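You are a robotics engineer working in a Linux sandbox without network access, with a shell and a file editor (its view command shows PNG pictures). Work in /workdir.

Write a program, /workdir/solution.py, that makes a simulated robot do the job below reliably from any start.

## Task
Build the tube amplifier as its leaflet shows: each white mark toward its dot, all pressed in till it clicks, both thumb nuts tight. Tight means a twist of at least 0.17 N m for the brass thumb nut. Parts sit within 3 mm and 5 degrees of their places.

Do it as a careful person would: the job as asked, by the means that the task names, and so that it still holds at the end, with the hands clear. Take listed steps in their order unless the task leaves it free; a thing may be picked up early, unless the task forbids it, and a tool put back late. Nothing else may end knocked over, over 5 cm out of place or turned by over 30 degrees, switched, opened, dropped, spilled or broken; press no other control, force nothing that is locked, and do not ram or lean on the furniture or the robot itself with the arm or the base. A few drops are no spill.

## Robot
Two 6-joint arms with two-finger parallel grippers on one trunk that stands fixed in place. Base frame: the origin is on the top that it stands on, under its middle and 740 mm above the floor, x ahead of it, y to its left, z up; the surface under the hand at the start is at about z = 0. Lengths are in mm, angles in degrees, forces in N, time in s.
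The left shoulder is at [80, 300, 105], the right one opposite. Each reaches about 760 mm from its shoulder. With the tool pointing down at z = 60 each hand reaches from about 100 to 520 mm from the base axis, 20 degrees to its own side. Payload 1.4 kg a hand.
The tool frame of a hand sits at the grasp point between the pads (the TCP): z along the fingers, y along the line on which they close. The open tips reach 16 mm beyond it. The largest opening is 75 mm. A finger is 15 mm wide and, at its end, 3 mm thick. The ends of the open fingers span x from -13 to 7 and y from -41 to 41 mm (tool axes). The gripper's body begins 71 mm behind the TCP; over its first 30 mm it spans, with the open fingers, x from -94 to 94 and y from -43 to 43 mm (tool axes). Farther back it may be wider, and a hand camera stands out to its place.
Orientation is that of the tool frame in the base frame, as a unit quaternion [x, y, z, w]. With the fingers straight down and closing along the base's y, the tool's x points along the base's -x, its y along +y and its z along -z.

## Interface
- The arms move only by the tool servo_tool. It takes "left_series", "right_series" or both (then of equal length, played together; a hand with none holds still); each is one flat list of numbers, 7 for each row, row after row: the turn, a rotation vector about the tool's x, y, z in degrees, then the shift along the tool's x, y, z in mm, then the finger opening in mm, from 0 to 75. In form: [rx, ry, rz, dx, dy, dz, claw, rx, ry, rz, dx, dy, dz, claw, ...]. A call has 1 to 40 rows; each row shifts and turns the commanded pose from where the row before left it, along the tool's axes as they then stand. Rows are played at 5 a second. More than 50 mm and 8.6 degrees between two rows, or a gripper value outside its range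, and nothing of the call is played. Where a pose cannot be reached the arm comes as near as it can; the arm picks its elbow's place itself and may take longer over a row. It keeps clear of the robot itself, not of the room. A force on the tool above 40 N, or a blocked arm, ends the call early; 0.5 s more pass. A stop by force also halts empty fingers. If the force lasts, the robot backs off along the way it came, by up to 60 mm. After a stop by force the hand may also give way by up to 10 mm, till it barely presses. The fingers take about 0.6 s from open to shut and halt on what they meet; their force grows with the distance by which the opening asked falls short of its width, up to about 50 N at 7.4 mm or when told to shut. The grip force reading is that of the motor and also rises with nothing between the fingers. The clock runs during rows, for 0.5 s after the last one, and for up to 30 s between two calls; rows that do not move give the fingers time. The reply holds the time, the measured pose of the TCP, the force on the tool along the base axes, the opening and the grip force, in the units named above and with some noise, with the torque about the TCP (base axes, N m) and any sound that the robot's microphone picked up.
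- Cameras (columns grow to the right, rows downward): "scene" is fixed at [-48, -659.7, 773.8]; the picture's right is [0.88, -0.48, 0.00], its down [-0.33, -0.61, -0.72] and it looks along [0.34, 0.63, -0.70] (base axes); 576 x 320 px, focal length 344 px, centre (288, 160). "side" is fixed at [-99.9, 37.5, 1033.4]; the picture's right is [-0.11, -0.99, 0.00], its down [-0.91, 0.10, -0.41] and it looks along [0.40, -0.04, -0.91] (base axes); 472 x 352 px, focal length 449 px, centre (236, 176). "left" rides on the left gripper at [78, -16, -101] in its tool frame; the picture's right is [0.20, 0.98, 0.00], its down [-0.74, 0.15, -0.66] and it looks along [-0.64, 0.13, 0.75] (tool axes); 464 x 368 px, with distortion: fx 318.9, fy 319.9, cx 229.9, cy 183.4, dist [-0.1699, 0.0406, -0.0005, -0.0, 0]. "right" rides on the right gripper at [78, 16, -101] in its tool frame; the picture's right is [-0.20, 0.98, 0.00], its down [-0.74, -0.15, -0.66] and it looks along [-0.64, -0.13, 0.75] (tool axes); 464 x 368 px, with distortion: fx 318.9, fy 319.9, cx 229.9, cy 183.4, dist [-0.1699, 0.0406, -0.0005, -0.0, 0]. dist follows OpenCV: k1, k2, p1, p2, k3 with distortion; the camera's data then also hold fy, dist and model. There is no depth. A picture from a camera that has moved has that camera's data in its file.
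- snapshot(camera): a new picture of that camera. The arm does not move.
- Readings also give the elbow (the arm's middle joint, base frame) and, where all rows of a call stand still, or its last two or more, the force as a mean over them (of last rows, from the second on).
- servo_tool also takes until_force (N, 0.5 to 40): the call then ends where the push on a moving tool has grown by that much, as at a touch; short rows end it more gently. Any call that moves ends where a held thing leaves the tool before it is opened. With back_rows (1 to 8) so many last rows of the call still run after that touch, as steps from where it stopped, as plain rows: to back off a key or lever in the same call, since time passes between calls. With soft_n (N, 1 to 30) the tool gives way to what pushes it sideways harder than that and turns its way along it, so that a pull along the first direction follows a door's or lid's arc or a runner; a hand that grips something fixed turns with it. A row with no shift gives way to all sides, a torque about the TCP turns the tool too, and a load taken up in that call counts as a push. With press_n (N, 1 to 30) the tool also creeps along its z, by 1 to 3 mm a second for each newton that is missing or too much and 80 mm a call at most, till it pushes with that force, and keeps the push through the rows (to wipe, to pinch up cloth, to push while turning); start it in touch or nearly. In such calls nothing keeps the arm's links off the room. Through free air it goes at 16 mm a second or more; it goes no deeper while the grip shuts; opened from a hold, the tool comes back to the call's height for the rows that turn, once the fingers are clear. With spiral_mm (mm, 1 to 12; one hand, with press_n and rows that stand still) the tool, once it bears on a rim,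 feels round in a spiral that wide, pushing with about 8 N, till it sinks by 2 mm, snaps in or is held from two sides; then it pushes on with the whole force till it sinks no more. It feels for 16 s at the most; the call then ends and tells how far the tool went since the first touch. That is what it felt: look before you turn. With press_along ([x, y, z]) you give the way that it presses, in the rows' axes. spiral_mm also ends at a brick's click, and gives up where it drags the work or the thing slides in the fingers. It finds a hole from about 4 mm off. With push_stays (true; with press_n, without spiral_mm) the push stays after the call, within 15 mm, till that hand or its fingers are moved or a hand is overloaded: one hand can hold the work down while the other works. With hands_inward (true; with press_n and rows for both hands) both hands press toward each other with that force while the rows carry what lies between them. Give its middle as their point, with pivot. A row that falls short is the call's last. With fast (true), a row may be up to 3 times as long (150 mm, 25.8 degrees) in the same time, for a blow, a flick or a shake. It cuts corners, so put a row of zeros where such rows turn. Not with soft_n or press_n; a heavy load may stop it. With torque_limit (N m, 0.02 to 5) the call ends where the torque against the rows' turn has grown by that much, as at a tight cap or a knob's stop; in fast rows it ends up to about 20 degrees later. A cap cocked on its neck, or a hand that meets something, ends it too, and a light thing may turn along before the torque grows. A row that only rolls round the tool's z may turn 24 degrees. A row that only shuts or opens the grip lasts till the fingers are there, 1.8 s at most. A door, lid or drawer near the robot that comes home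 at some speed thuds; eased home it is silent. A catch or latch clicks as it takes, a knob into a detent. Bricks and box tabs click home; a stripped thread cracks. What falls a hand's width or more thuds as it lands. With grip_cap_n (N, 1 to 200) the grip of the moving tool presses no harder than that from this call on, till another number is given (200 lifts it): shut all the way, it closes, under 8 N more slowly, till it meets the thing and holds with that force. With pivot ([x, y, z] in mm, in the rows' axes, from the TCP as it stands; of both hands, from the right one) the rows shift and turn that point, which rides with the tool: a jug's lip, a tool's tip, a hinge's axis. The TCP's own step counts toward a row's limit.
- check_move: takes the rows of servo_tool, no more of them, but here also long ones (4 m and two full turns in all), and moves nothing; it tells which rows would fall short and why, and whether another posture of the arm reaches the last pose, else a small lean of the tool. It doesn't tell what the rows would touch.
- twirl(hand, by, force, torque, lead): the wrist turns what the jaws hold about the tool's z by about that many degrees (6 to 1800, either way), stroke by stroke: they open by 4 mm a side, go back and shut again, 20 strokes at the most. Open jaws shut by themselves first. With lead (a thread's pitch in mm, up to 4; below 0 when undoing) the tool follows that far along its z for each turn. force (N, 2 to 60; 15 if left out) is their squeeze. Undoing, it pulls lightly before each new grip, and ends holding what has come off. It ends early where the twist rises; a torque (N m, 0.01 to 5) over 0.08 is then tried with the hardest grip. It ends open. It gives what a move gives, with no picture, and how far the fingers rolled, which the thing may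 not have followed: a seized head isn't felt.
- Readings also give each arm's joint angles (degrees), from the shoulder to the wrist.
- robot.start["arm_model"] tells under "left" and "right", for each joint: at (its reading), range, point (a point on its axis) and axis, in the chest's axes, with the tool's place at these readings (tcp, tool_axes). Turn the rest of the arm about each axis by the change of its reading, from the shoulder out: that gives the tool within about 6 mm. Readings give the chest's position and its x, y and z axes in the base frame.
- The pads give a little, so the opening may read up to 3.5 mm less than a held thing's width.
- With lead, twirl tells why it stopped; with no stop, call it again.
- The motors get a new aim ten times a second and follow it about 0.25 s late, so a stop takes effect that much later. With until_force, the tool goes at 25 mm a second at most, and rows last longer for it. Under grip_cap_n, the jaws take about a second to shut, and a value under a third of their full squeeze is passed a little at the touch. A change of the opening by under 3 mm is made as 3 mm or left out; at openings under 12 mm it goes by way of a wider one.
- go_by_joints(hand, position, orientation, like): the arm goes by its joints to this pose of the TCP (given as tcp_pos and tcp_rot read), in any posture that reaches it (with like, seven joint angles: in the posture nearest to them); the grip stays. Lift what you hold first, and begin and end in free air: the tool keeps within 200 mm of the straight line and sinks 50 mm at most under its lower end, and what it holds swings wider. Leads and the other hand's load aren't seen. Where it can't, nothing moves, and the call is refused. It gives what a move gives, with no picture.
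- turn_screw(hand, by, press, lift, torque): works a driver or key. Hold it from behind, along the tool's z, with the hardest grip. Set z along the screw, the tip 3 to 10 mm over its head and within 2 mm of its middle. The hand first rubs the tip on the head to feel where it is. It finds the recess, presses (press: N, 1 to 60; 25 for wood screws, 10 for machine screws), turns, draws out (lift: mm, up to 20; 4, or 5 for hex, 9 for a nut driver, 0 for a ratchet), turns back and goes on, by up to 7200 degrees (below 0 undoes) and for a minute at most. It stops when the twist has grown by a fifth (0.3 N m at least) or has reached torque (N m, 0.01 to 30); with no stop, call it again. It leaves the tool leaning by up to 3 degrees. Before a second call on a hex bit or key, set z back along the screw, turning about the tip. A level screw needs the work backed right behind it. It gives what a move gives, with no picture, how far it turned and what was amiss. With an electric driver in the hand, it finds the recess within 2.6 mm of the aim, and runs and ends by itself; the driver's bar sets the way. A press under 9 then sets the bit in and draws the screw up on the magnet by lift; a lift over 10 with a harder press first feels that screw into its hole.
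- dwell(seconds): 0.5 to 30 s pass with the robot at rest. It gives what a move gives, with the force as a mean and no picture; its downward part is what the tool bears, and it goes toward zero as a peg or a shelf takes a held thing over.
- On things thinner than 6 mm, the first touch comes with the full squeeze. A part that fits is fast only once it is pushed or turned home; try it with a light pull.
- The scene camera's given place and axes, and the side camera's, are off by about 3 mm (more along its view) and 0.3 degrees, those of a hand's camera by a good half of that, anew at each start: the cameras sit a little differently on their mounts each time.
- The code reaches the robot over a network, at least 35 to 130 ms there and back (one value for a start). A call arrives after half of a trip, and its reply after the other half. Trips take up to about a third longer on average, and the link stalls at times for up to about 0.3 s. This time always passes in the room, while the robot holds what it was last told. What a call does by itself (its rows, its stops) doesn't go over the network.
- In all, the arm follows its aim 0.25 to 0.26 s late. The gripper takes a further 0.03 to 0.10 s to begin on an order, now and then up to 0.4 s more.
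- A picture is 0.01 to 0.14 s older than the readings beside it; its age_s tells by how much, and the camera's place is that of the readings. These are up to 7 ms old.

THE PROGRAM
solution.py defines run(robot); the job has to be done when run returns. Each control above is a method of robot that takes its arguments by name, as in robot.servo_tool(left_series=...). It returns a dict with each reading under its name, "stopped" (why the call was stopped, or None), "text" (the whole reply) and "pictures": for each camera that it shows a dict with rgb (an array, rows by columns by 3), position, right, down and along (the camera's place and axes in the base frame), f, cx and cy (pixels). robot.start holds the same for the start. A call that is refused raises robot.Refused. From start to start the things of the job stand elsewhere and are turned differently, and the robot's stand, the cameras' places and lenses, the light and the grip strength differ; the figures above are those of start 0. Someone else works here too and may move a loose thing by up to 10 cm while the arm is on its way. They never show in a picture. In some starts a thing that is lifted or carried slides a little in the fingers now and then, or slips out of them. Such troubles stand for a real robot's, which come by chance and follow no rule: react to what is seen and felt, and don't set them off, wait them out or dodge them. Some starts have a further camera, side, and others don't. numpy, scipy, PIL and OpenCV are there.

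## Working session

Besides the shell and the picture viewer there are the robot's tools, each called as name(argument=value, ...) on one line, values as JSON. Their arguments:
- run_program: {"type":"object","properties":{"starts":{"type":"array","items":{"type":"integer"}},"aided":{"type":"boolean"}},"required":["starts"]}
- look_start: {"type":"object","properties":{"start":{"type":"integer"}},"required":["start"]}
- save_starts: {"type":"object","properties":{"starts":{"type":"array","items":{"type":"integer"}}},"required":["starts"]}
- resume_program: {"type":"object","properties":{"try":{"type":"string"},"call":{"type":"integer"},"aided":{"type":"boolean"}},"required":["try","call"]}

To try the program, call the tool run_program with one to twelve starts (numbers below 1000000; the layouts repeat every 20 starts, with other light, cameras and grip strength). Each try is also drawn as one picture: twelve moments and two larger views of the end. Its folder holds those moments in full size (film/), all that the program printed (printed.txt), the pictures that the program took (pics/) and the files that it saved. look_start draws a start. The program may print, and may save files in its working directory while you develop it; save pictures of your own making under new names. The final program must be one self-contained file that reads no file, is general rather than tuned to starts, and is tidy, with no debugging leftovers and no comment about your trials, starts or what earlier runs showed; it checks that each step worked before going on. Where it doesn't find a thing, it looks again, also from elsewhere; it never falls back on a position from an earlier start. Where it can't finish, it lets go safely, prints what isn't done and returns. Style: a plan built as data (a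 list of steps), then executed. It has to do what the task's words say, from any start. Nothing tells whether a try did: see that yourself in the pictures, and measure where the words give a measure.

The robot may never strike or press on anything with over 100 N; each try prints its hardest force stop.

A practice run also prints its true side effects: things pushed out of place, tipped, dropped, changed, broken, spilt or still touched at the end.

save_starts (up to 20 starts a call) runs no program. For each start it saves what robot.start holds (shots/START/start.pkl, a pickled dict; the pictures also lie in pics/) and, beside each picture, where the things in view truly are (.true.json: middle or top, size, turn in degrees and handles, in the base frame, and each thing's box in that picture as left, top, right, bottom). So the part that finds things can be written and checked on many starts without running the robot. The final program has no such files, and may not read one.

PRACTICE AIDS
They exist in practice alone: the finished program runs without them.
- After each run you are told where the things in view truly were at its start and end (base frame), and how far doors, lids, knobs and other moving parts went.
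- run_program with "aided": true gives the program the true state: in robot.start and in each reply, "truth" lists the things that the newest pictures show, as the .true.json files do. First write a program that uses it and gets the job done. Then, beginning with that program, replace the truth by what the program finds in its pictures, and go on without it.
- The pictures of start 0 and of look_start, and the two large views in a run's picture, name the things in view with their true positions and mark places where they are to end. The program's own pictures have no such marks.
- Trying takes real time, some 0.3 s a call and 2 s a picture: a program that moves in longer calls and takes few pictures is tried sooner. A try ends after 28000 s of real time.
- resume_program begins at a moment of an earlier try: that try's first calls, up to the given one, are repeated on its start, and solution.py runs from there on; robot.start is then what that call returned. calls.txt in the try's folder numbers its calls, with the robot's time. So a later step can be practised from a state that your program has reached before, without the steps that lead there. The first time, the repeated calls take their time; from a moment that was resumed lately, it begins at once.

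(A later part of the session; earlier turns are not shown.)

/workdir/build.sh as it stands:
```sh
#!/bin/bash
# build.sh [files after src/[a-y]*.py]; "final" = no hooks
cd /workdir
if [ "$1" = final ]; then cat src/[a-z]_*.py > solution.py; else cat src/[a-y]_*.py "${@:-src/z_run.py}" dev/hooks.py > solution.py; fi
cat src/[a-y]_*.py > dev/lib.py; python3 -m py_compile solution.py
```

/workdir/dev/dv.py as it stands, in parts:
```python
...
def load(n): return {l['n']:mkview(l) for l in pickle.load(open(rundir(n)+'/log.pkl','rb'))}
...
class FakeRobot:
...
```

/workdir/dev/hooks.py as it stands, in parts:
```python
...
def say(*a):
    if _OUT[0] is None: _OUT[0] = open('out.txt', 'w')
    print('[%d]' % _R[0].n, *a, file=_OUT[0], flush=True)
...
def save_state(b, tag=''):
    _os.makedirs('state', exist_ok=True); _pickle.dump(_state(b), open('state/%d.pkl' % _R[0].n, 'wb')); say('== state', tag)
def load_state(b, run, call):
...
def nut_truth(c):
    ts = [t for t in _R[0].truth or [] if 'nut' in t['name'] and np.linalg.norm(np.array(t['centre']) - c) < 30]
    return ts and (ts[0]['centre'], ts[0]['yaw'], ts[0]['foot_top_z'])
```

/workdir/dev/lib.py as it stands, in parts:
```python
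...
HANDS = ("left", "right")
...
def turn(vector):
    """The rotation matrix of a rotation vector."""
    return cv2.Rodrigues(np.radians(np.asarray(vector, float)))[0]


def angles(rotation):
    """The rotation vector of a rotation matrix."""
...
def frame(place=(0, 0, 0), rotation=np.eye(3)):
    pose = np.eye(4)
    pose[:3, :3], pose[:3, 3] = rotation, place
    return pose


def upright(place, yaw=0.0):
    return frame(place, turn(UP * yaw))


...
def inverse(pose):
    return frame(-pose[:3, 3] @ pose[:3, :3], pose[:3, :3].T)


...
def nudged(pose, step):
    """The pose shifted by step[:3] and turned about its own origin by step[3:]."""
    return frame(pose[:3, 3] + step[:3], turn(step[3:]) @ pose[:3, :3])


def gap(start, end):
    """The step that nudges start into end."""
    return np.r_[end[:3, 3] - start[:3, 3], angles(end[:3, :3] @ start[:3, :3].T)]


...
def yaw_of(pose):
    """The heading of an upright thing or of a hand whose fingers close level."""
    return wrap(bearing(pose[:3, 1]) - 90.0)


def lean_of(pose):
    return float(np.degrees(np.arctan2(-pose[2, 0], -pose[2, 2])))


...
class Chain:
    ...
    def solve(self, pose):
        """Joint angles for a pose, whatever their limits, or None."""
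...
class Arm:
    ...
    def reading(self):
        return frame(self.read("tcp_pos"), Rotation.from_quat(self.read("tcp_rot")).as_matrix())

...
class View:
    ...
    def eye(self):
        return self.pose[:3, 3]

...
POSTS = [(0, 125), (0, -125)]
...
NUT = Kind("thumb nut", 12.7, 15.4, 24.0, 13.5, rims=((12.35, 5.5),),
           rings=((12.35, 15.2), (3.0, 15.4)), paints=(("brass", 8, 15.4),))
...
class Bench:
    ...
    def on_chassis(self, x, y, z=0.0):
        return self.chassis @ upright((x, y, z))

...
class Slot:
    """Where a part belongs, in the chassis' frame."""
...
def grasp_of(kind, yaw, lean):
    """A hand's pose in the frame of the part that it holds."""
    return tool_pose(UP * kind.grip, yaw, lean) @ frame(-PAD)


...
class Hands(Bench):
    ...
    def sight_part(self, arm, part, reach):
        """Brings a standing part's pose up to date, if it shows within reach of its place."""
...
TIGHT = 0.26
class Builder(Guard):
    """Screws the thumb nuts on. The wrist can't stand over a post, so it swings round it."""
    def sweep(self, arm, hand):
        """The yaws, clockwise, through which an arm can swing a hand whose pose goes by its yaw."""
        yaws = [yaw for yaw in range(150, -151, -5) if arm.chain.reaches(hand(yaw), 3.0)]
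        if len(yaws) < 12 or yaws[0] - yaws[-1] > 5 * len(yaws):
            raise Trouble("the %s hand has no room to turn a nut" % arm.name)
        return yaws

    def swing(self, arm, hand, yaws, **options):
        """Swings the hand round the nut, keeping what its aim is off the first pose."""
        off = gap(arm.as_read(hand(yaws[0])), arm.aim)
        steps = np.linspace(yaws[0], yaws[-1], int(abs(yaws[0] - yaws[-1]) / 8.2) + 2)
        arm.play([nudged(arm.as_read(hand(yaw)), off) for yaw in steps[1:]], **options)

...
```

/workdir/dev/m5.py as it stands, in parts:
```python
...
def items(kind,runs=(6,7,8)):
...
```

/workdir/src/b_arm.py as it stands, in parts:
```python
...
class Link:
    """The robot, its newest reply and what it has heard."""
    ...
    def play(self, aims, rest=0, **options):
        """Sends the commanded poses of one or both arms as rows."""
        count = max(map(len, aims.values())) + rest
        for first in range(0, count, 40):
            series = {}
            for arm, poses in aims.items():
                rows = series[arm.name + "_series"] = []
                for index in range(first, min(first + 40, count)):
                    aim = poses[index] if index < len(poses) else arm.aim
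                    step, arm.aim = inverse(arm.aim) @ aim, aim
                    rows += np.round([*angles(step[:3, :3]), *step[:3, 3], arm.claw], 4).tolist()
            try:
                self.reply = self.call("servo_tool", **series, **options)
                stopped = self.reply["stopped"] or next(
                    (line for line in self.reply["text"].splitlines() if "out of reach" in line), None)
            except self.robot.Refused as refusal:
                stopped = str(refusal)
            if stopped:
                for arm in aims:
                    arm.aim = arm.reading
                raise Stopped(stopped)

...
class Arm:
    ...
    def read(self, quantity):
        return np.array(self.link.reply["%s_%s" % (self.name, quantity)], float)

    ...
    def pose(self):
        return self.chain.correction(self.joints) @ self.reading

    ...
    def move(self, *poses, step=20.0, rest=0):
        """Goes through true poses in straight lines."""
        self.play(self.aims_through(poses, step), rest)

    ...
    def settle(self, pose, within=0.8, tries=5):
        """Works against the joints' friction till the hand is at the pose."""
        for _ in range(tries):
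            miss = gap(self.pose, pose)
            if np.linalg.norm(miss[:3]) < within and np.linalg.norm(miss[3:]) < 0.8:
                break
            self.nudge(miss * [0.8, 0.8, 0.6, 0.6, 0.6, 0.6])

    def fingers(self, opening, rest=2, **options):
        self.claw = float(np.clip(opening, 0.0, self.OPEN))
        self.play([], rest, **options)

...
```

```bash
cd /workdir; awk '$1>=1006 && $1<=1082' runs/029_start2/io.txt | cut -c1-200 | sed 's/the commanded pose.*//' | head -90
```

```text
1006 1337.0 servo left 15 {'torque_limit': 0.26} [362.1, 95.6, 202.5] F [-6.8, 0.2, -5.3] M [-0.02, -0.13, 0.11] g 23.0 52.2
1007 1339.1 servo left 2 {} [361.3, 94.5, 202.7] F [-0.3, 0.7, 0.2] M [-0.03, 0.0, 0.01] g 40.0 0.1
1008 1340.1 servo left 2 {} [363.9, 104.1, 200.1] F [-2.5, -0.3, -1.8] M [-0.05, -0.03, 0.02] g 40.0 0.0
1009 1343.9 servo left 16 {} [357.4, 103.9, 198.8] F [-2.8, 4.1, -4.0] M [-0.1, 0.02, -0.06] g 40.0 0.1
1010 snapshot left
1011 1344.9 servo left 1 {} [358.9, 100.3, 199.3] F [-3.1, 4.3, -4.7] M [-0.08, -0.05, -0.05] g 40.0 0.1
1012 1345.7 servo left 1 {} [359.3, 97.6, 199.7] F [-0.8, 1.1, -1.1] M [-0.02, 0.04, -0.03] g 40.0 0.1
1013 1347.1 servo left 3 {} [359.2, 97.6, 199.9] F [-1.3, 1.9, 0.1] M [-0.23, -0.13, -0.01] g 24.8 51.9
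1014 1350.8 servo left 15 {'torque_limit': 0.26} [362.4, 96.7, 202.6] F [0.3, -2.9, 0.7] M [0.11, -0.04, 0.08] g 24.8 52.2
1015 1352.0 servo left 2 {} [363.2, 97.6, 203.1] F [-1.3, -1.2, -0.4] M [-0.05, -0.01, 0.02] g 39.8 0.0
1016 1353.0 servo left 2 {} [363.4, 106.7, 198.8] F [3.7, -0.8, 2.2] M [-0.02, 0.06, -0.04] g 39.8 0.0
1017 1356.8 servo left 16 {} [358.5, 105.9, 198.9] F [1.5, -3.4, 1.9] M [0.0, -0.07, 0.1] g 39.8 0.0
1018 snapshot left
1019 1357.9 servo left 1 {} [358.2, 100.4, 199.3] F [-4.0, 4.8, -3.3] M [-0.11, -0.05, 0.0] g 39.8 0.0
1020 1358.7 servo left 1 {} [360.0, 99.0, 199.0] F [2.6, -1.5, 1.7] M [0.03, 0.07, -0.06] g 39.8 0.0
1021 1360.1 servo left 3 {} [360.7, 98.9, 198.8] F [0.4, -0.3, 0.7] M [0.02, 0.08, -0.01] g 23.8 51.8
1022 1363.7 servo left 15 {'torque_limit': 0.26} [362.2, 95.1, 201.6] F [1.6, -3.1, 0.7] M [0.17, -0.18, 0.09] g 23.0 52.6
1023 1364.9 servo left 2 {} [363.5, 97.0, 202.5] F [-0.8, 0.5, -0.9] M [-0.06, 0.01, 0.03] g 40.0 0.0
1024 1365.9 servo left 2 {} [363.0, 106.6, 199.2] F [2.0, -1.3, 1.8] M [-0.05, 0.04, 0.03] g 40.0 0.1
1025 1369.7 servo left 16 {} [358.1, 105.6, 197.6] F [1.7, -3.3, 1.0] M [0.07, 0.04, 0.0] g 40.0 0.1
1026 snapshot left
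1027 1370.7 servo left 1 {} [358.7, 101.7, 198.9] F [-0.7, 1.9, -0.9] M [-0.06, 0.0, -0.04] g 40.0 0.1
1028 1371.5 servo left 1 {} [359.6, 98.7, 199.0] F [-0.8, 1.8, -2.1] M [-0.04, -0.01, -0.02] g 40.0 0.0
1029 1372.9 servo left 3 {} [360.4, 98.3, 199.0] F [-1.1, 1.1, 0.0] M [-0.26, -0.13, -0.07] g 24.8 52.0
1030 1377.0 servo left 15 {'torque_limit': 0.26} [362.4, 95.5, 201.6] F [-3.2, -3.1, -1.2] M [0.1, -0.35, 0.06] g 24.8 52.3
1031 1378.2 servo left 2 {} [364.0, 98.4, 201.4] F [-0.3, -0.1, -0.8] M [-0.07, -0.02, 0.0] g 39.8 0.1
1032 1379.2 servo left 2 {} [362.9, 107.6, 198.5] F [2.0, -0.6, 1.3] M [0.01, 0.02, 0.03] g 39.8 0.1
1033 1383.0 servo left 16 {} [357.4, 105.1, 197.6] F [-0.2, 1.3, -1.0] M [-0.03, -0.04, -0.02] g 39.8 0.0
1034 snapshot left
1035 1384.0 servo left 1 {} [359.3, 101.7, 198.8] F [-1.6, 1.2, -2.0] M [-0.03, 0.02, 0.02] g 39.8 0.1
1036 1384.7 servo left 1 {} [359.3, 98.1, 199.0] F [-3.4, 4.8, -3.7] M [-0.03, -0.04, -0.03] g 39.8 0.0
1037 1386.1 servo left 3 {} [360.1, 98.8, 199.0] F [0.5, 0.6, -0.5] M [-0.13, 0.0, 0.02] g 23.0 51.9
1038 1389.7 servo left 15 {'torque_limit': 0.26} [362.4, 95.9, 201.8] F [-0.7, -2.2, -0.4] M [0.11, -0.01, 0.06] g 23.0 52.0
1039 1390.9 servo left 2 {} [364.7, 99.0, 202.2] F [-1.6, -0.1, -1.1] M [-0.06, -0.01, -0.02] g 40.0 0.0
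1040 1391.9 servo left 2 {} [363.7, 107.5, 198.1] F [-1.7, 1.0, -2.1] M [-0.05, -0.03, -0.01] g 40.0 0.1
1041 1395.7 servo left 16 {} [356.8, 104.8, 197.5] F [0.5, 1.2, -1.0] M [-0.06, 0.01, -0.04] g 40.0 0.1
1042 snapshot left
1043 1396.7 servo left 1 {} [359.2, 101.6, 197.6] F [-4.1, 3.7, -4.8] M [-0.05, -0.05, -0.05] g 40.0 0.1
1044 1397.5 servo left 1 {} [359.4, 98.8, 198.4] F [-2.7, 4.1, -2.4] M [0.0, 0.0, -0.06] g 40.0 0.0
1045 1398.9 servo left 3 {} [360.1, 98.4, 198.5] F [-0.4, 0.0, 0.5] M [-0.12, -0.08, -0.05] g 24.8 51.4
1046 1402.5 servo left 15 {'torque_limit': 0.26} [362.4, 95.8, 201.0] F [-8.4, -0.1, -6.4] M [-0.04, -0.38, 0.03] g 24.8 51.8
1047 1404.5 servo left 2 {} [361.7, 95.2, 200.8] F [1.1, 0.3, -0.2] M [0.04, -0.01, -0.03] g 39.8 0.2
1048 1405.5 servo left 2 {} [364.3, 107.4, 199.2] F [2.2, -0.1, 0.0] M [-0.01, 0.03, 0.01] g 39.8 0.0
1049 1409.4 servo left 16 {} [357.2, 104.8, 196.7] F [-2.5, 2.7, -2.2] M [-0.05, -0.01, -0.03] g 39.8 0.2
1050 snapshot left
1051 1410.4 servo left 1 {} [358.8, 102.4, 198.2] F [-2.4, 2.1, -2.9] M [-0.06, 0.01, 0.0] g 39.8 0.1
1052 1411.2 servo left 1 {} [359.6, 98.6, 198.5] F [1.5, 0.6, 0.4] M [-0.01, 0.03, -0.02] g 39.8 0.1
1053 1412.5 servo left 3 {} [359.8, 98.1, 198.6] F [-2.1, 1.2, 0.1] M [-0.15, -0.05, 0.01] g 24.5 52.4
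1054 1416.2 servo left 15 {'torque_limit': 0.26} [362.5, 96.4, 200.7] F [-6.3, 0.9, -5.4] M [-0.11, -0.41, 0.07] g 24.5 52.3
1055 1418.2 servo left 2 {} [361.6, 95.4, 201.0] F [0.2, 0.3, 0.0] M [-0.03, 0.02, 0.05] g 40.5 0.0
1056 1419.2 servo left 2 {} [364.8, 107.6, 198.4] F [2.0, -1.8, 0.9] M [-0.03, 0.0, -0.01] g 40.5 0.1
1057 1423.0 servo left 16 {} [356.4, 105.4, 196.9] F [-0.3, 1.1, -0.5] M [-0.09, 0.0, -0.01] g 40.5 0.1
1058 snapshot left
1059 1424.0 servo left 1 {} [359.2, 102.1, 197.1] F [-2.1, 1.6, -1.8] M [-0.04, -0.01, 0.0] g 40.5 0.0
1060 1424.8 servo left 1 {} [360.0, 98.4, 197.8] F [2.0, -0.9, 0.8] M [-0.08, -0.06, -0.04] g 40.5 0.0
1061 1426.2 servo left 3 {} [360.3, 98.1, 197.6] F [-1.7, 1.7, 0.4] M [-0.12, -0.04, -0.04] g 23.8 51.6
1062 1429.8 servo left 15 {'torque_limit': 0.26} [362.5, 95.9, 200.2] F [-7.6, 1.1, -6.4] M [-0.16, -0.44, 0.0] g 23.0 51.7
1063 1431.5 servo left 2 {} [361.9, 95.0, 200.5] F [-0.2, 0.2, 0.5] M [-0.02, 0.0, -0.02] g 40.0 0.1
1064 1432.5 servo left 2 {} [363.0, 108.9, 198.8] F [4.1, -1.2, 2.7] M [0.0, 0.08, -0.01] g 40.0 0.0
1065 1436.3 servo left 16 {} [356.6, 104.9, 196.7] F [-1.1, 1.0, -1.7] M [-0.06, 0.02, 0.0] g 40.0 0.2
1066 snapshot left
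1067 1437.2 servo left 1 {} [359.1, 102.5, 197.6] F [-1.6, 2.1, -1.1] M [-0.06, 0.05, -0.05] g 40.0 0.1
1068 1438.0 servo left 1 {} [359.2, 99.5, 198.0] F [-1.2, 2.4, -1.8] M [-0.01, 0.0, -0.03] g 40.0 0.0
1069 1439.4 servo left 3 {} [359.8, 98.1, 198.2] F [-1.2, 2.1, 0.0] M [-0.3, -0.16, -0.04] g 24.8 51.7
1070 1444.4 servo left 15 {'torque_limit': 0.26} [361.7, 96.1, 201.1] F [3.4, -0.4, 2.5] M [0.02, 0.03, -0.13] g 23.0 51.5 stopped in row 15 (left hand): the torque grew by the amount asked; the comma
1071 1445.6 servo left 2 {} [361.9, 96.4, 200.9] F [1.0, -0.8, 1.5] M [-0.02, 0.02, -0.06] g 40.0 0.1
1072 1446.6 servo left 2 {} [364.8, 99.5, 200.4] F [-5.6, 2.0, -4.0] M [-0.1, -0.04, 0.04] g 40.0 0.1
1073 1450.2 servo left 15 {} [361.3, 99.9, 197.9] F [0.0, -0.2, -0.9] M [0.01, -0.03, 0.0] g 40.0 0.1
1074 snapshot left
1075 1451.2 servo left 1 {} [360.3, 98.2, 198.0] F [-0.2, 1.0, -0.4] M [0.01, -0.04, -0.01] g 40.0 0.1
1076 1452.6 servo left 3 {} [359.9, 98.2, 198.1] F [-0.9, 1.3, -0.8] M [-0.18, -0.09, -0.03] g 24.8 51.9
1077 1453.6 servo left 15 {'torque_limit': 0.26} [361.0, 98.8, 198.1] F [-1.6, 2.6, -0.7] M [-0.13, -0.09, -0.06] g 24.8 52.2 stopped in row 2 (left hand): the torque grew by the amount asked; the com
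1078 1454.8 servo left 2 {} [361.1, 98.6, 198.1] F [-1.0, 1.1, -0.3] M [-0.02, 0.0, -0.01] g 39.8 0.0
1079 1455.6 servo left 1 {} [360.4, 98.3, 198.3] F [3.8, -3.3, 4.0] M [-0.01, 0.07, -0.04] g 39.8 0.1
1080 1456.6 servo left 2 {} [360.1, 99.8, 199.8] F [2.5, -2.6, 2.7] M [0.01, 0.07, 0.0] g 39.8 0.1
1081 snapshot left
1082 1458.3 servo left 4 {} [360.2, 99.4, 223.1] F [3.5, -2.6, 4.1] M [-0.1, 0.01, -0.06] g 39.8 0.1
```

```bash
cd /workdir; ./p <<'E'
J=pk(29,'joints'); B=Builder(FakeRobot(2))
for n,h,poses,aim,q,rd,part,where in J:
    if 1036<=n<=1062 or 840<=n<=858:
        a=B.arms[h]; qa=a.chain.solve(aim); qr=a.chain.solve(rd)
        print(n,where,aim[:3,3].round(1),rd[:3,3].round(1),'q',q.round(0),'lag',(qa-qr).round(1))
E
```

```text
840 tighten [ 359.5 -152.1  198.1] [ 358.5 -146.5  196.3] q [ 33.  11.  76.  84. 115.  66.] lag [-0.9 -0.4  0.   0.1 -0.  -0.7]
841 tighten [ 358.6 -156.5  199. ] [ 359.5 -148.3  196.3] q [ 20.   9.  79.  80.  64. -61.] lag [-1.3 -0.1 -0.7  1.8 -0.2 -1.3]
843 settle [ 357.8 -162.7  200.6] [ 360.6 -153.2  196. ] q [ 20.   9.  79.  80.  64. -62.] lag [-1.5 -0.2 -0.9  2.4 -0.3 -1.4]
844 settle [ 356.  -164.9  202.3] [ 357.7 -155.8  196.3] q [ 19.   9.  79.  81.  64. -62.] lag [-1.4 -0.3 -1.2  2.2 -0.2 -1.5]
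845 tighten [ 356.  -164.9  202.3] [ 358.5 -155.5  196.2] q [ 19.   9.  79.  81.  64. -63.] lag [-1.4 -0.4 -1.   2.2 -0.1 -0.8]
846 tighten [ 357.  -160.5  201.4] [ 356.4 -154.9  195.5] q [ 32.  10.  77.  84. 114.  64.] lag [-0.8 -0.6 -0.7  0.7  0.1 -0.4]
847 tighten [ 357.  -160.5  201.4] [ 356.4 -154.9  195.6] q [ 32.  10.  76.  84. 114.  64.] lag [-0.8 -0.6 -0.5  0.5  0.2 -0.3]
848 tighten [ 359.3 -151.5  198. ] [ 358.1 -146.3  197.6] q [ 33.  11.  76.  84. 115.  65.] lag [-0.9 -0.3  0.3 -0.2 -0.1 -0.6]
849 tighten [ 358.4 -155.9  198.9] [ 359.3 -147.   196. ] q [ 20.   9.  79.  80.  64. -61.] lag [-1.4 -0.1 -0.7  1.8 -0.2 -1.2]
851 settle [ 358.  -163.4  200.3] [ 360.  -154.3  196.1] q [ 19.   9.  79.  80.  64. -62.] lag [-1.4 -0.1 -1.   2.2 -0.1 -1. ]
852 settle [ 357.  -165.   201.6] [ 358.2 -155.2  198.2] q [ 19.   9.  78.  81.  64. -62.] lag [-1.5 -0.3 -0.5  1.6 -0.1 -1.1]
853 tighten [ 357.  -165.   201.6] [ 358.5 -155.2  198.2] q [ 19.   9.  78.  81.  64. -62.] lag [-1.6 -0.4 -0.4  1.7 -0.2 -1.2]
854 tighten [ 357.9 -160.6  200.7] [ 356.6 -154.7  197.2] q [ 32.  10.  76.  84. 114.  65.] lag [-0.9 -0.5 -0.2  0.1  0.1 -1.1]
855 tighten [ 357.9 -160.6  200.7] [ 356.7 -155.1  197.2] q [ 32.  10.  76.  84. 114.  65.] lag [-0.8 -0.5 -0.2  0.1  0.2 -1.2]
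856 tighten [ 359.7 -151.8  197.4] [ 358.3 -147.5  195.4] q [ 33.  11.  76.  84. 115.  66.] lag [-0.9 -0.3 -0.2  0.2 -0.3 -0.2]
857 tighten [ 358.7 -156.2  198.3] [ 359.7 -146.9  195.4] q [ 20.   9.  79.  79.  64. -61.] lag [-1.5 -0.1 -0.7  1.9 -0.3 -1.5]
1036 settle [362.   90.7 200.3] [359.3  98.1 199. ] q [ 39.  15.  70.  82. 113.  59.] lag [ 0.9  2.  -2.9  1.2  0.5  0.3]
1037 tighten [362.   90.7 200.3] [360.1  98.8 199. ] q [ 39.  15.  70.  81. 113.  59.] lag [ 1.   2.  -3.   1.4  0.4  0.6]
1038 tighten [367.5  92.8 203.2] [362.4  95.9 201.8] q [ 27.  14.  71.  81.  62. -62.] lag [ 0.5  2.  -3.1  1.3  1.1  0.5]
1039 tighten [367.5  92.8 203.2] [364.7  99.  202.2] q [ 27.  15.  70.  82.  62. -62.] lag [ 1.   1.6 -2.4  0.7  0.8  0.5]
1040 tighten [365.3 100.5 201.8] [363.7 107.5 198.1] q [ 26.  14.  72.  81.  62. -63.] lag [ 0.9  0.8 -1.8  0.2  0.1  0.3]
1041 tighten [359.7  98.3 198.9] [356.8 104.8 197.5] q [ 38.  12.  74.  80. 111.  58.] lag [ 1.   2.3 -3.2  1.7  1.   0.8]
1043 settle [361.9  93.  199.6] [359.2 101.6 197.6] q [ 38.  14.  72.  81. 113.  59.] lag [ 1.   2.1 -3.2  1.3  0.5  0.5]
1044 settle [362.2  90.3 200.1] [359.4  98.8 198.4] q [ 38.  15.  71.  81. 113.  59.] lag [ 1.   2.1 -3.1  1.3  0.5  0.4]
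1045 tighten [362.2  90.3 200.1] [360.1  98.4 198.5] q [ 38.  15.  71.  81. 112.  59.] lag [ 1.   2.2 -3.2  1.6  0.6  0.5]
1046 tighten [367.7  92.5 203. ] [362.4  95.8 201. ] q [ 27.  15.  71.  81.  62. -62.] lag [ 0.6  1.6 -2.7  0.8  1.3  0.6]
1047 tighten [367.7  92.5 203. ] [361.7  95.2 200.8] q [ 27.  15.  71.  81.  62. -62.] lag [ 0.5  1.7 -2.9  0.9  1.3  0.5]
1048 tighten [365.1 100.5 201.4] [364.3 107.4 199.2] q [ 25.  14.  72.  81.  62. -63.] lag [ 1.   0.8 -1.5  0.2  0.2  0.3]
1049 tighten [359.6  98.3 198.5] [357.2 104.8 196.7] q [ 38.  12.  74.  79. 112.  58.] lag [ 1.   2.3 -3.3  1.9  0.9  0.5]
1051 settle [361.5  93.  199.6] [358.8 102.4 198.2] q [ 38.  14.  72.  81. 112.  58.] lag [ 1.1  2.4 -3.5  1.6  0.6  0.8]
1052 settle [362.2  89.6 199.7] [359.6  98.6 198.5] q [ 38.  15.  71.  81. 112.  59.] lag [ 1.1  2.3 -3.3  1.5  0.6  0.7]
1053 tighten [362.2  89.6 199.7] [359.8  98.1 198.6] q [ 39.  15.  71.  81. 113.  59.] lag [ 1.   2.2 -3.2  1.5  0.5  0.7]
1054 tighten [367.7  91.8 202.5] [362.5  96.4 200.7] q [ 27.  15.  71.  81.  62. -62.] lag [ 0.5  2.  -3.1  1.   0.7  0.7]
1055 tighten [367.7  91.8 202.5] [361.6  95.4 201. ] q [ 27.  15.  71.  81.  62. -62.] lag [ 0.4  2.1 -3.3  1.2  0.8  0.7]
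1056 tighten [365.3 100.4 201.2] [364.8 107.6 198.4] q [ 25.  14.  73.  81.  62. -64.] lag [ 1.1  1.1 -2.1  0.7  0.2  0.6]
1057 tighten [359.7  98.3 198.4] [356.4 105.4 196.9] q [ 38.  12.  74.  80. 112.  58.] lag [ 0.9  2.2 -3.2  1.5  0.8  0.5]
1059 settle [362.1  92.5 199.3] [359.2 102.1 197.1] q [ 38.  14.  72.  80. 112.  58.] lag [ 1.2  2.8 -4.1  2.1  0.7  0.8]
1060 settle [362.3  89.4 200. ] [360.   98.4 197.8] q [ 38.  15.  71.  81. 112.  58.] lag [ 1.2  2.5 -3.7  1.9  0.9  0.9]
1061 tighten [362.3  89.4 200. ] [360.3  98.1 197.6] q [ 38.  15.  71.  81. 113.  59.] lag [ 1.1  2.3 -3.6  1.8  0.5  0.3]
1062 tighten [367.8  91.6 202.9] [362.5  95.9 200.2] q [ 27.  15.  71.  81.  62. -62.] lag [ 0.7  1.8 -3.2  1.1  1.1  0.4]
```

```bash
cd /workdir; ls runs; grep -l "commanded pose" runs/*/io.txt; grep -h "commanded\|out of reach" runs/02[0-9]*/io.txt | cut -c1-60,150-300; ./p <<'E'
for r in (21,22,23,27,29):
    J=pk(r,'joints')
    print(r,J[0][0],J[-1][0], set(j[-1] for j in J))
E
```

```text
002_start10
003_start0
004_start8
005_start8
006_start8
007_start8
008_start3
009_start8
010_start8
011_start8
012_start8
013_start8
014_start8
015_start8
016_start8
017_start8
018_start3
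019_start1
019_start14
019_start2
019_start3
019_start5
019_start9
020_start2
021_start2
022_start2
023_start2
024_start2
025_start2
026_start2
027_start2
028_start2
029_start2
runs/007_start8/io.txt
runs/029_start2/io.txt
862 1108.3 servo right 15 {'torque_limit': 0.26} [356.4, -15 hand): the torque grew by the amount asked; the commanded pose is now the measured one
868 1116.8 servo right 15 {'torque_limit': 0.26} [358.4, -15 hand): the torque grew by the amount asked; the commanded pose is now the measured one
1070 1444.4 servo left 15 {'torque_limit': 0.26} [361.7, 96.nd): the torque grew by the amount asked; the commanded pose is now the measured one
1077 1453.6 servo left 15 {'torque_limit': 0.26} [361.0, 98.hand): the torque grew by the amount asked; the commanded pose is now the measured one
21 115 352 {'travel', 'let_go', 'insert', 'settle', 'fit', 'pick'}
22 287 549 {'travel', 'lower', 'let_go', 'insert', 'settle', 'fit', 'pick'}
23 513 596 {'travel', 'lower', 'let_go', 'insert', 'settle', 'fit', 'pick'}
27 597 692 {'travel', 'settle', 'run', 'fit_bar'}
29 693 1084 {'set_down', 'travel', 'lower', 'fit_nut', 'start_nut', 'let_go', 'settle', 'tighten', 'pick'}
```

```bash
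cd /workdir; ./p <<'E'
from scipy.optimize import least_squares
B=Builder(FakeRobot(2))
print([ (h,B.arms[h].reading[:3,3], angles(B.arms[h].reading[:3,:3]@np.diag([-1,1,-1.]))) for h in HANDS])
for key in [(19,1),(19,2),(19,3),(19,5),(19,9),(19,14),20,21,22,23,27,29]:
    try: J=pk(key,'joints')
    except Exception as e: print(key,'none'); continue
    for h in HANDS:
        D=[(j[3],j[5]) for j in J if j[1]==h and j[-1] in('travel','first_sight','calibrate') and not(key==29 and j[0]>862)]
        if len(D)<3: continue
        c=frame([300,0,130])
        def res(x): return np.concatenate([gap(nudged(c,x)@inverse(c)@a,r)/[1,1,1,.3,.3,.3] for a,r in D])
        x=least_squares(res,np.zeros(6)).x
        print(key,h,len(D),x.round(1),'before',np.sqrt((np.array([gap(a,r) for a,r in D])**2).mean(0)).round(1),'after',np.sqrt((res(x).reshape(-1,6)**2).mean(0)).round(1)*[1,1,1,.3,.3,.3])
E
```

```text
[('left', array([398.1, 296.5, 112.2]), array([-0.34,  1.03,  0.11])), ('right', array([ 398.1, -296.3,  119.6]), array([0.23, 1.95, 0.  ]))]
(19, 1) left 14 [-0.  -0.9  0.2  0.1 -0.2 -0.1] before [1.2 1.4 1.5 0.2 0.3 0.2] after [1.2  1.   1.4  0.21 0.3  0.24]
(19, 1) right 14 [-0.5  0.1  0.9  0.1  0.   0.1] before [1.5 1.2 1.8 0.3 0.3 0.2] after [1.5  1.2  1.6  0.3  0.3  0.18]
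(19, 2) left 14 [-0.4 -0.3  1.2 -0.2 -0.1 -0.1] before [1.3 0.9 1.3 0.3 0.3 0.3] after [1.2  0.9  1.   0.27 0.3  0.27]
(19, 2) right 14 [ 0.2  0.7  0.7  0.2 -0.1  0.1] before [1.5 0.8 1.1 0.3 0.3 0.2] after [1.4  0.7  0.9  0.27 0.24 0.15]
(19, 3) left 14 [-0.   0.2  0.4 -0.1 -0.2 -0.1] before [1.2 0.7 0.7 0.3 0.3 0.2] after [1.1  0.6  0.6  0.27 0.3  0.21]
(19, 3) right 14 [ 0.   0.1  0.6  0.2 -0.1  0.1] before [1.4 0.9 1.2 0.3 0.3 0.3] after [1.4  0.9  0.9  0.21 0.3  0.27]
(19, 5) left 14 [-0.   0.1  0.5 -0.2 -0.1  0. ] before [1.4 1.  1.2 0.3 0.3 0.3] after [1.4  1.   1.   0.27 0.3  0.27]
(19, 5) right 14 [-0.6 -0.1 -0.  -0.   0.   0.1] before [1.5 0.7 0.9 0.3 0.2 0.3] after [1.4  0.6  0.9  0.27 0.24 0.27]
(19, 9) left 14 [ 0.9 -0.2  1.4 -0.2 -0.1  0.1] before [1.9 1.3 1.3 0.3 0.3 0.3] after [1.8  1.2  0.8  0.24 0.24 0.24]
(19, 9) right 14 [ 0.1 -0.6  0.7 -0.  -0.   0. ] before [1.5 1.4 1.2 0.3 0.2 0.3] after [1.5  1.2  0.9  0.27 0.24 0.24]
20 left 17 [-0.5 -0.5  0.4 -0.1  0.2 -0.2] before [1.5 0.9 2.4 0.4 0.4 0.4] after [1.5  0.8  2.3  0.36 0.45 0.27]
20 right 18 [-0.4  0.8 -0.8  0.1  0.1  0.2] before [1.6 1.2 2.3 0.2 0.4 0.3] after [1.4  0.9  2.   0.24 0.36 0.21]
21 left 7 [-1.8  0.2  0.2 -0.1  0.3 -0.2] before [2.  0.6 1.2 0.2 0.3 0.3] after [1.5  0.6  1.1  0.24 0.24 0.24]
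21 right 10 [-0.6  0.7 -0.8 -0.  -0.3  0.1] before [1.4 1.  1.2 0.2 0.5 0.3] after [1.4  0.6  1.1  0.18 0.36 0.27]
22 left 10 [-2.1  1.  -0.3  0.   0.2 -0.2] before [1.9 1.3 1.  0.3 0.4 0.3] after [1.1  0.7  1.   0.27 0.3  0.27]
22 right 8 [-0.4  0.8 -0.6  0.2 -0.2  0.3] before [1.4 0.9 2.  0.3 0.3 0.3] after [0.7  0.6  1.2  0.21 0.12 0.21]
23 left 6 [-2.7  1.4 -2.8  0.3  0.1 -0.4] before [1.9 2.1 1.7 0.3 0.3 0.3] after [1.2  0.8  0.8  0.24 0.3  0.27]
23 right 4 [-0.3  1.2 -1.   0.1 -0.4  0.3] before [1.7 1.  2.3 0.3 0.4 0.3] after [0.6  0.6  1.1  0.18 0.21 0.15]
27 left 4 [-1.   1.2 -1.9  0.2 -0.  -0.1] before [0.9 2.  1.8 0.3 0.3 0.4] after [0.7  1.3  1.3  0.24 0.33 0.36]
```

```bash
cd /workdir; ./p <<'E'
J=pk(29,'joints')
for h in HANDS:
    for j in J:
        if j[1]==h and (j[-1] in('travel','run','fit_nut') or j[-1]=='tighten' and len(j[2])>10 and J[J.index(j) if 0 else [k[0] for k in J].index(j[0])-1][2] and j[6] is None and len(J[[k[0] for k in J].index(j[0])-1][2])<5 and J[[k[0] for k in J].index(j[0])-1][-1]=='tighten'): print(h,j[0],j[-1],j[3][:3,3].round(),gap(j[3],j[5]).round(1))
E
```

```text
left 895 travel [174. -23.  56.] [-2.3  3.1 -2.6  0.1  0.4 -0.1]
left 906 travel [358.  97. 222.] [-3.3  2.7 -2.8  0.3  0.1  0.3]
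left 926 tighten [356.  94. 204.] [-2.3  0.9 -1.2 -0.2 -0.1 -0.1]
left 934 tighten [359.  98. 203.] [-1.5  1.3 -1.5 -0.4 -0.1 -0.2]
left 942 tighten [359.  98. 203.] [-1.5  2.8 -1.2 -0.2 -0.2  0. ]
left 949 tighten [359.  97. 203.] [-2.2  3.  -1.4 -0.4 -0.  -0.1]
left 956 tighten [359.  98. 203.] [-2.   3.6 -1.4  0.  -0.  -0.2]
left 963 tighten [359.  98. 202.] [-1.2  4.4 -0.8 -0.2  0.  -0.1]
left 971 tighten [359.  98. 202.] [-2.3  4.3 -1.1 -0.2 -0.3  0.3]
left 979 tighten [359.  98. 202.] [-0.7  5.7 -1.1 -0.2 -0.1  0.3]
left 987 tighten [359.  98. 201.] [-2.2  5.8 -1.3 -0.1 -0.1  0.1]
left 995 tighten [359.  98. 201.] [-2.1  6.2 -1.1 -0.4 -0.1  0.1]
left 1002 tighten [359.  98. 200.] [-2.2  6.2 -1.3 -0.1  0.2 -0.1]
left 1009 tighten [360.  98. 200.] [-2.1  5.9 -1.4 -0.4 -0.   0. ]
left 1017 tighten [359.  98. 200.] [-0.9  7.9 -0.9 -0.4 -0.2  0.5]
left 1025 tighten [360.  99. 200.] [-2.   6.4 -2.  -1.   0.2  0.4]
left 1033 tighten [360.  99. 199.] [-2.4  6.2 -1.8 -0.6  0.   0.2]
left 1041 tighten [360.  98. 199.] [-2.9  6.5 -1.4 -1.   0.1 -0. ]
left 1049 tighten [360.  98. 199.] [-2.4  6.5 -1.8 -1.  -0.   0.3]
left 1057 tighten [360.  98. 198.] [-3.3  7.1 -1.5 -0.8  0.1  0.3]
left 1065 tighten [359.  98. 198.] [-2.8  6.6 -1.6 -1.1  0.3  0.2]
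left 1073 tighten [360.  99. 198.] [ 1.5  1.3 -0.  -0.1 -0.1  0.3]
left 1082 fit_nut [360. 100. 224.] [-0.2 -0.7 -0.7  0.2  0.2  0.1]
left 1083 travel [261. 299. 209.] [-0.1 -0.1  1.5  0.5 -0.4  0.4]
right 693 travel [ 245. -252.   54.] [ 1.2  1.8 -2.   0.3  0.2  0.5]
right 703 travel [ 354. -159.  223.] [-3.1  0.7 -4.2 -0.   0.3  0.6]
right 724 tighten [ 356. -160.  204.] [-0.4  2.9 -2.6  0.3 -0.6  0.1]
right 731 tighten [ 359. -157.  204.] [-0.2  3.  -1.5 -0.  -0.5  0.2]
right 739 tighten [ 358. -157.  204.] [-0.4  3.2 -1.8  0.4 -0.8  0.2]
right 747 tighten [ 358. -157.  203.] [-0.3  3.7 -2.3  0.  -0.5  0.1]
right 754 tighten [ 358. -157.  203.] [ 0.4  4.  -1.7  0.4 -0.5  0. ]
right 762 tighten [ 358. -157.  203.] [ 0.3  4.4 -2.2  0.  -0.6  0.2]
right 769 tighten [ 358. -157.  203.] [ 0.2  5.1 -1.7  0.1 -0.3  0.3]
right 777 tighten [ 358. -157.  202.] [ 0.5  5.4 -2.1  0.1 -0.5  0.1]
right 785 tighten [ 358. -157.  202.] [ 0.2  5.7 -2.3 -0.  -0.5  0.2]
right 793 tighten [ 358. -157.  201.] [ 0.5  5.9 -2.1  0.1 -0.4  0.1]
right 801 tighten [ 358. -157.  201.] [ 0.8  6.4 -2.2 -0.  -0.7  0.3]
right 809 tighten [ 358. -157.  201.] [ 0.4  7.  -2.1  0.2 -0.4  0.3]
right 817 tighten [ 358. -157.  200.] [ 0.4  7.3 -2.5  0.4 -0.4  0.2]
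right 825 tighten [ 359. -156.  200.] [ 0.2  8.4 -2.   0.2 -0.6  0.4]
right 833 tighten [ 358. -157.  199.] [ 0.5  8.5 -1.9  0.4 -0.6  0.3]
right 841 tighten [ 359. -157.  199.] [ 0.9  8.2 -2.7  0.2 -0.4  0.1]
right 849 tighten [ 358. -156.  199.] [ 0.9  8.9 -2.9  0.2 -0.4  0.3]
right 857 tighten [ 359. -156.  198.] [ 1.   9.3 -2.9  0.1 -0.5  0.1]
right 865 tighten [ 359. -156.  198.] [-0.6  0.5 -0.1 -0.2 -0.2  0.6]
right 873 fit_nut [ 358. -155.  224.] [ 0.5  1.1 -3.3 -0.4  0.3  0.4]
right 874 travel [ 174. -244.   57.] [-0.2 -0.3  1.4 -0.1  0.   0.4]
right 883 travel [208. -32.  57.] [-1.4 -1.2  0.8 -0.1  0.1  0.4]
right 894 travel [ 260. -300.  208.] [ 0.5 -0.2 -0.2 -0.5 -0.2  0.6]
right 1084 travel [ 260. -300.  208.] [ 0.7 -0.3  0.9 -0.3 -0.2  0.4]
```

```bash
cd /workdir; ./p <<'E'
J=pk(29,'joints')
def replay(h,lo,hi,f):
    out=[]; aim=cmd=None
    for j in J:
        if j[1]!=h or not lo<=j[0]<=hi: continue
        if aim is None: aim=cmd=j[3]; continue
        for p in j[2]:
            st=inverse(aim)@p; aim=p; cmd=cmd@f(angles(st[:3,:3]),st[:3,3])
        if len(j[2])>10 and j[0] in (731,754,777,801,825,857,934,956,979,1002,1025,1065): out.append(gap(cmd,j[5])[:3].round(1).tolist())
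    return out
for name,f in dict(exact=lambda r,t:frame(t,turn(r)),r1=lambda r,t:frame(t.round(1),turn(r.round(1))),r2=lambda r,t:frame(t.round(2),turn(r.round(2))),after=lambda r,t:frame(turn(r)@t,turn(r)),half=lambda r,t:frame(turn(r/2)@t,turn(r))).items():
    print(name,replay('right',703,858,f)); print(name,replay('left',906,1066,f))
E
```

```text
exact [[-0.2, 3.0, -1.5], [0.4, 4.0, -1.7], [0.5, 5.4, -2.1], [0.8, 6.4, -2.2], [0.2, 8.4, -2.0], [1.0, 9.3, -2.9]]
exact [[-1.5, 1.3, -1.5], [-2.0, 3.6, -1.4], [-0.7, 5.7, -1.1], [-2.2, 6.2, -1.3], [-2.0, 6.4, -2.0], [-2.8, 6.6, -1.6]]
r1 [[-0.2, 2.6, -1.5], [0.2, 2.5, -1.6], [0.3, 2.8, -1.9], [0.5, 2.6, -1.7], [-0.4, 3.4, -1.3], [0.1, 2.7, -1.9]]
r1 [[-1.5, 0.6, -1.7], [-1.8, 1.3, -1.5], [-0.6, 2.0, -1.3], [-1.7, 1.2, -1.3], [-1.5, -0.1, -2.0], [-2.3, -1.8, -1.6]]
r2 [[-0.2, 3.0, -1.4], [0.4, 3.9, -1.7], [0.4, 5.4, -2.2], [0.8, 6.3, -2.2], [0.1, 8.3, -2.1], [0.8, 9.2, -3.0]]
r2 [[-1.5, 1.4, -1.5], [-1.9, 3.7, -1.4], [-0.5, 5.8, -1.1], [-2.0, 6.4, -1.2], [-1.8, 6.6, -1.9], [-2.6, 6.8, -1.5]]
after [[-2.7, 3.4, -1.4], [-5.7, 5.1, -1.5], [-9.2, 7.3, -1.9], [-12.4, 9.1, -1.9], [-16.6, 11.9, -1.7], [-20.7, 13.8, -2.6]]
after [[-2.5, 4.1, -1.6], [-4.7, 10.7, -1.6], [-5.2, 17.2, -1.3], [-8.3, 22.1, -1.5], [-9.8, 26.7, -2.2], [-13.3, 34.2, -1.6]]
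half [[-1.4, 3.2, -1.4], [-2.6, 4.5, -1.6], [-4.3, 6.4, -2.0], [-5.8, 7.7, -2.0], [-8.2, 10.1, -1.9], [-9.9, 11.6, -2.8]]
half [[-2.0, 2.7, -1.6], [-3.4, 7.1, -1.5], [-2.9, 11.4, -1.2], [-5.2, 14.2, -1.4], [-5.9, 16.6, -2.1], [-8.1, 20.4, -1.6]]
```

```bash
cd /workdir; ls runs/029_start2 | head -30; cat runs/029_start2/printed.txt | cut -c1-300 | tail -50; ./p <<'E'
V=load(29); v=V[1081]
for t in v.truth: print(t)
E
```

```text
calls.txt
film
film.png
io.txt
joints.pkl
log.pkl
out.txt
pics
printed.txt
solution.py
state
truth0.pkl
{'name': 'amplifier chassis', 'centre': [356.0, -27.0, 97.0], 'size': [344.0, 194.0, 177.0], 'yaw': -91.0, 'tilt': 0, 'foot_top_z': [9.0, 186.0]}
{'name': 'guard bar', 'centre': [357.0, -28.0, 176.0], 'size': [284.0, 40.0, 5.0], 'yaw': -91.0, 'tilt': 0, 'foot_top_z': [174.0, 179.0]}
{'name': 'output transformer', 'centre': [420.0, 87.0, 96.0], 'size': [46.0, 46.0, 72.0], 'yaw': -90.0, 'tilt': 0, 'foot_top_z': [61.0, 132.0]}
{'name': 'can capacitor', 'centre': [419.0, 12.0, 98.0], 'size': [35.0, 35.0, 76.0], 'yaw': -91.0, 'tilt': 0, 'foot_top_z': [61.0, 136.0]}
{'name': 'red-based power tube', 'centre': [359.0, 38.0, 107.0], 'size': [33.0, 33.0, 94.0], 'yaw': -91.0, 'tilt': 0, 'foot_top_z': [61.0, 154.0]}
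{'name': 'control knob', 'centre': [296.0, 99.0, 72.0], 'size': [28.0, 28.0, 22.0], 'yaw': -91.0, 'tilt': 0, 'foot_top_z': [61.0, 83.0]}
{'name': 'output transformer', 'centre': [417.0, -143.0, 96.0], 'size': [46.0, 46.0, 72.0], 'yaw': -91.0, 'tilt': 0, 'foot_top_z': [61.0, 132.0]}
{'name': 'can capacitor', 'centre': [418.0, -68.0, 98.0], 'size': [35.0, 35.0, 76.0], 'yaw': -91.0, 'tilt': 0, 'foot_top_z': [61.0, 136.0]}
{'name': 'red-based power tube', 'centre': [357.0, -92.0, 107.0], 'size': [33.0, 33.0, 94.0], 'yaw': -91.0, 'tilt': 0, 'foot_top_z': [61.0, 154.0]}
{'name': 'control knob', 'centre': [293.0, -151.0, 72.0], 'size': [28.0, 28.0, 22.0], 'yaw': -91.0, 'tilt': 0, 'foot_top_z': [61.0, 83.0]}
{'name': 'black-based rectifier tube', 'centre': [358.0, -27.0, 113.0], 'size': [33.0, 33.0, 106.0], 'yaw': -92.0, 'tilt': 0, 'foot_top_z': [61.0, 166.0]}
{'name': 'tube shield', 'centre': [297.0, -26.0, 93.0], 'size': [28.0, 28.0, 53.0], 'yaw': -92.0, 'tilt': 0, 'foot_top_z': [66.0, 119.0]}
{'name': 'tube shield', 'centre': [296.0, -83.0, 93.0], 'size': [28.0, 28.0, 53.0], 'yaw': -139.0, 'tilt': 0, 'foot_top_z': [66.0, 119.0]}
{'name': 'tube shield', 'centre': [297.0, 30.0, 93.0], 'size': [28.0, 28.0, 53.0], 'yaw': -68.0, 'tilt': 0, 'foot_top_z': [66.0, 119.0]}
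{'name': 'brass thumb nut', 'centre': [357.0, -152.0, 186.0], 'size': [24.0, 24.0, 15.0], 'yaw': 167.0, 'tilt': 0, 'foot_top_z': [179.0, 194.0]}
{'name': 'brass thumb nut', 'centre': [360.0, 98.0, 186.0], 'size': [24.0, 24.0, 15.0], 'yaw': -177.0, 'tilt': 0, 'foot_top_z': [179.0, 194.0]}
```

```bash
cd /workdir
./p <<'E'
sub('src/b_arm.py','''                    aim = poses[index] if index < len(poses) else arm.aim
                    step, arm.aim = inverse(arm.aim) @ aim, aim
                    rows += np.round([*angles(step[:3, :3]), *step[:3, 3], arm.claw], 4).tolist()
''','''                    step = inverse(arm.aim) @ poses[index] if index < len(poses) else np.eye(4)
                    row = np.round([*angles(step[:3, :3]), *step[:3, 3], arm.claw], 1)
                    arm.aim = arm.aim @ frame(row[3:6], turn(row[:3]))
                    rows += row.tolist()
''')
sub('src/b_arm.py','"""Sends the commanded poses of one or both arms as rows."""','"""Sends the commanded poses of one or both arms as rows, which count in tenths."""')
E
cat > dev/y5.py <<'E'
def run(robot):
    b = Builder(robot)
    load_state(b, 29, 721)
    arm = b.arms['right']; slot = Slot(NUT, POSTS[1], 119, 7)
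    nut = [p for p in b.parts if p.kind is NUT and p.fitted][0]
    lean = lean_of(arm.pose)
    def hand(yaw):
        return upright(nut.place, yaw_of(b.chassis)) @ grasp_of(NUT, yaw, lean) @ frame((0, -arm.middle, 0))
    yaws = b.sweep(arm, hand)
    def twist():
        return arm.read('wrist_torque')[2] + np.cross(arm.pose[:3, 3] - nut.place, arm.read('contact_force'))[2] / 1000
    def regrip():
        arm.fingers(NUT.width + 16, 2)
        now = yaw_of(arm.pose) - yaw_of(b.chassis)
        arm.move(hand(now), step=5)
        b.swing(arm, hand, [now, yaws[0]], rest=1)
        b.sight_part(arm, nut, 5)
        say('nut', gap(b.on_chassis(*slot.place, slot.seat), nut.pose)[:3], nut_truth(nut.place), gap(arm.aim, arm.reading))
        arm.settle(hand(yaws[0]), 1.5, 2)
        arm.fingers(0, 3)
    def wind(n):
        say('  rest', round(twist(), 2))
        for i in range(n):
            b.swing(arm, hand, [yaws[0] - i, yaws[0] - i - 1], rest=3)
            say('  wind', i + 1, 'turned', round(yaws[0] - yaw_of(arm.pose) + yaw_of(b.chassis), 1), 'lag', gap(arm.aim, arm.reading), 'Mz', arm.read('wrist_torque')[2], 'twist', round(twist(), 2), arm.opening, b.link.sounds)
    for k in range(30):
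        regrip()
        if k == 2: wind(8); regrip()
        try: b.swing(arm, hand, yaws, torque_limit=TIGHT)
        except Stopped as e: say('stop', e); break
    save_state(b, 'stopped')
    regrip(); save_state(b, 'gripped'); wind(24); regrip(); wind(8); regrip()
E
./build.sh dev/y5.py
```

```text
(no output)
```

resume_program(try="029_start2", call=721, aided=true)

```text
start 2: the program ran to its end; ended at 1178 s after 198 calls; force stops 0; side effects: tube nut0 is still touched; picture: runs/030_start2/film.png
truly, at the start (base frame, mm): amplifier chassis middle [357.0, -28.0, 97.0], turned -91.0 degrees; guard bar middle [205.0, -25.0, 24.0], turned -91.0 degrees; output transformer middle [427.0, 349.0, 47.0], turned -74.0 degrees; can capacitor middle [426.0, 274.0, 49.0], turned -88.0 degrees; red-based power tube middle [425.0, 199.0, 58.0], turned -102.0 degrees; control knob middle [272.0, 352.0, 20.0], turned -116.0 degrees; output transformer middle [417.0, -332.0, 47.0], turned -69.0 degrees; can capacitor middle [416.0, -407.0, 49.0], turned -83.0 degrees; red-based power tube middle [418.0, -257.0, 58.0], turned -97.0 degrees; control knob middle [261.0, -404.0, 20.0], turned -111.0 degrees; black-based rectifier tube middle [343.0, -255.0, 64.0], turned -64.0 degrees; small tube middle [350.0, 201.0, 37.0], turned -78.0 degrees; tube shield middle [271.0, 277.0, 36.0], turned -92.0 degrees; small tube middle [351.0, 276.0, 37.0], turned -106.0 degrees; tube shield middle [262.0, -329.0, 36.0], turned -120.0 degrees; small tube middle [342.0, -330.0, 37.0], turned -73.0 degrees
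truly, at the end (base frame, mm): amplifier chassis middle [357.0, -28.0, 97.0], turned -91.0 degrees; guard bar middle [358.0, -29.0, 177.0], turned -91.0 degrees; output transformer middle [421.0, 86.0, 96.0], turned -90.0 degrees; can capacitor middle [419.0, 11.0, 98.0], turned -91.0 degrees; red-based power tube middle [360.0, 37.0, 107.0], turned -91.0 degrees; control knob middle [297.0, 98.0, 72.0], turned -91.0 degrees; output transformer middle [417.0, -144.0, 96.0], turned -91.0 degrees; can capacitor middle [418.0, -69.0, 98.0], turned -91.0 degrees; red-based power tube middle [357.0, -93.0, 107.0], turned -91.0 degrees; control knob middle [292.0, -152.0, 72.0], turned -91.0 degrees; black-based rectifier tube middle [359.0, -28.0, 113.0], turned -92.0 degrees; tube shield middle [297.0, -26.0, 93.0], turned -92.0 degrees; tube shield middle [296.0, -83.0, 93.0], turned -140.0 degrees; small tube middle [296.0, -83.0, 88.0], turned -84.0 degrees; tube shield middle [298.0, 30.0, 93.0], turned -68.0 degrees; brass thumb nut middle [356.0, -153.0, 186.0], turned 153.0 degrees
```

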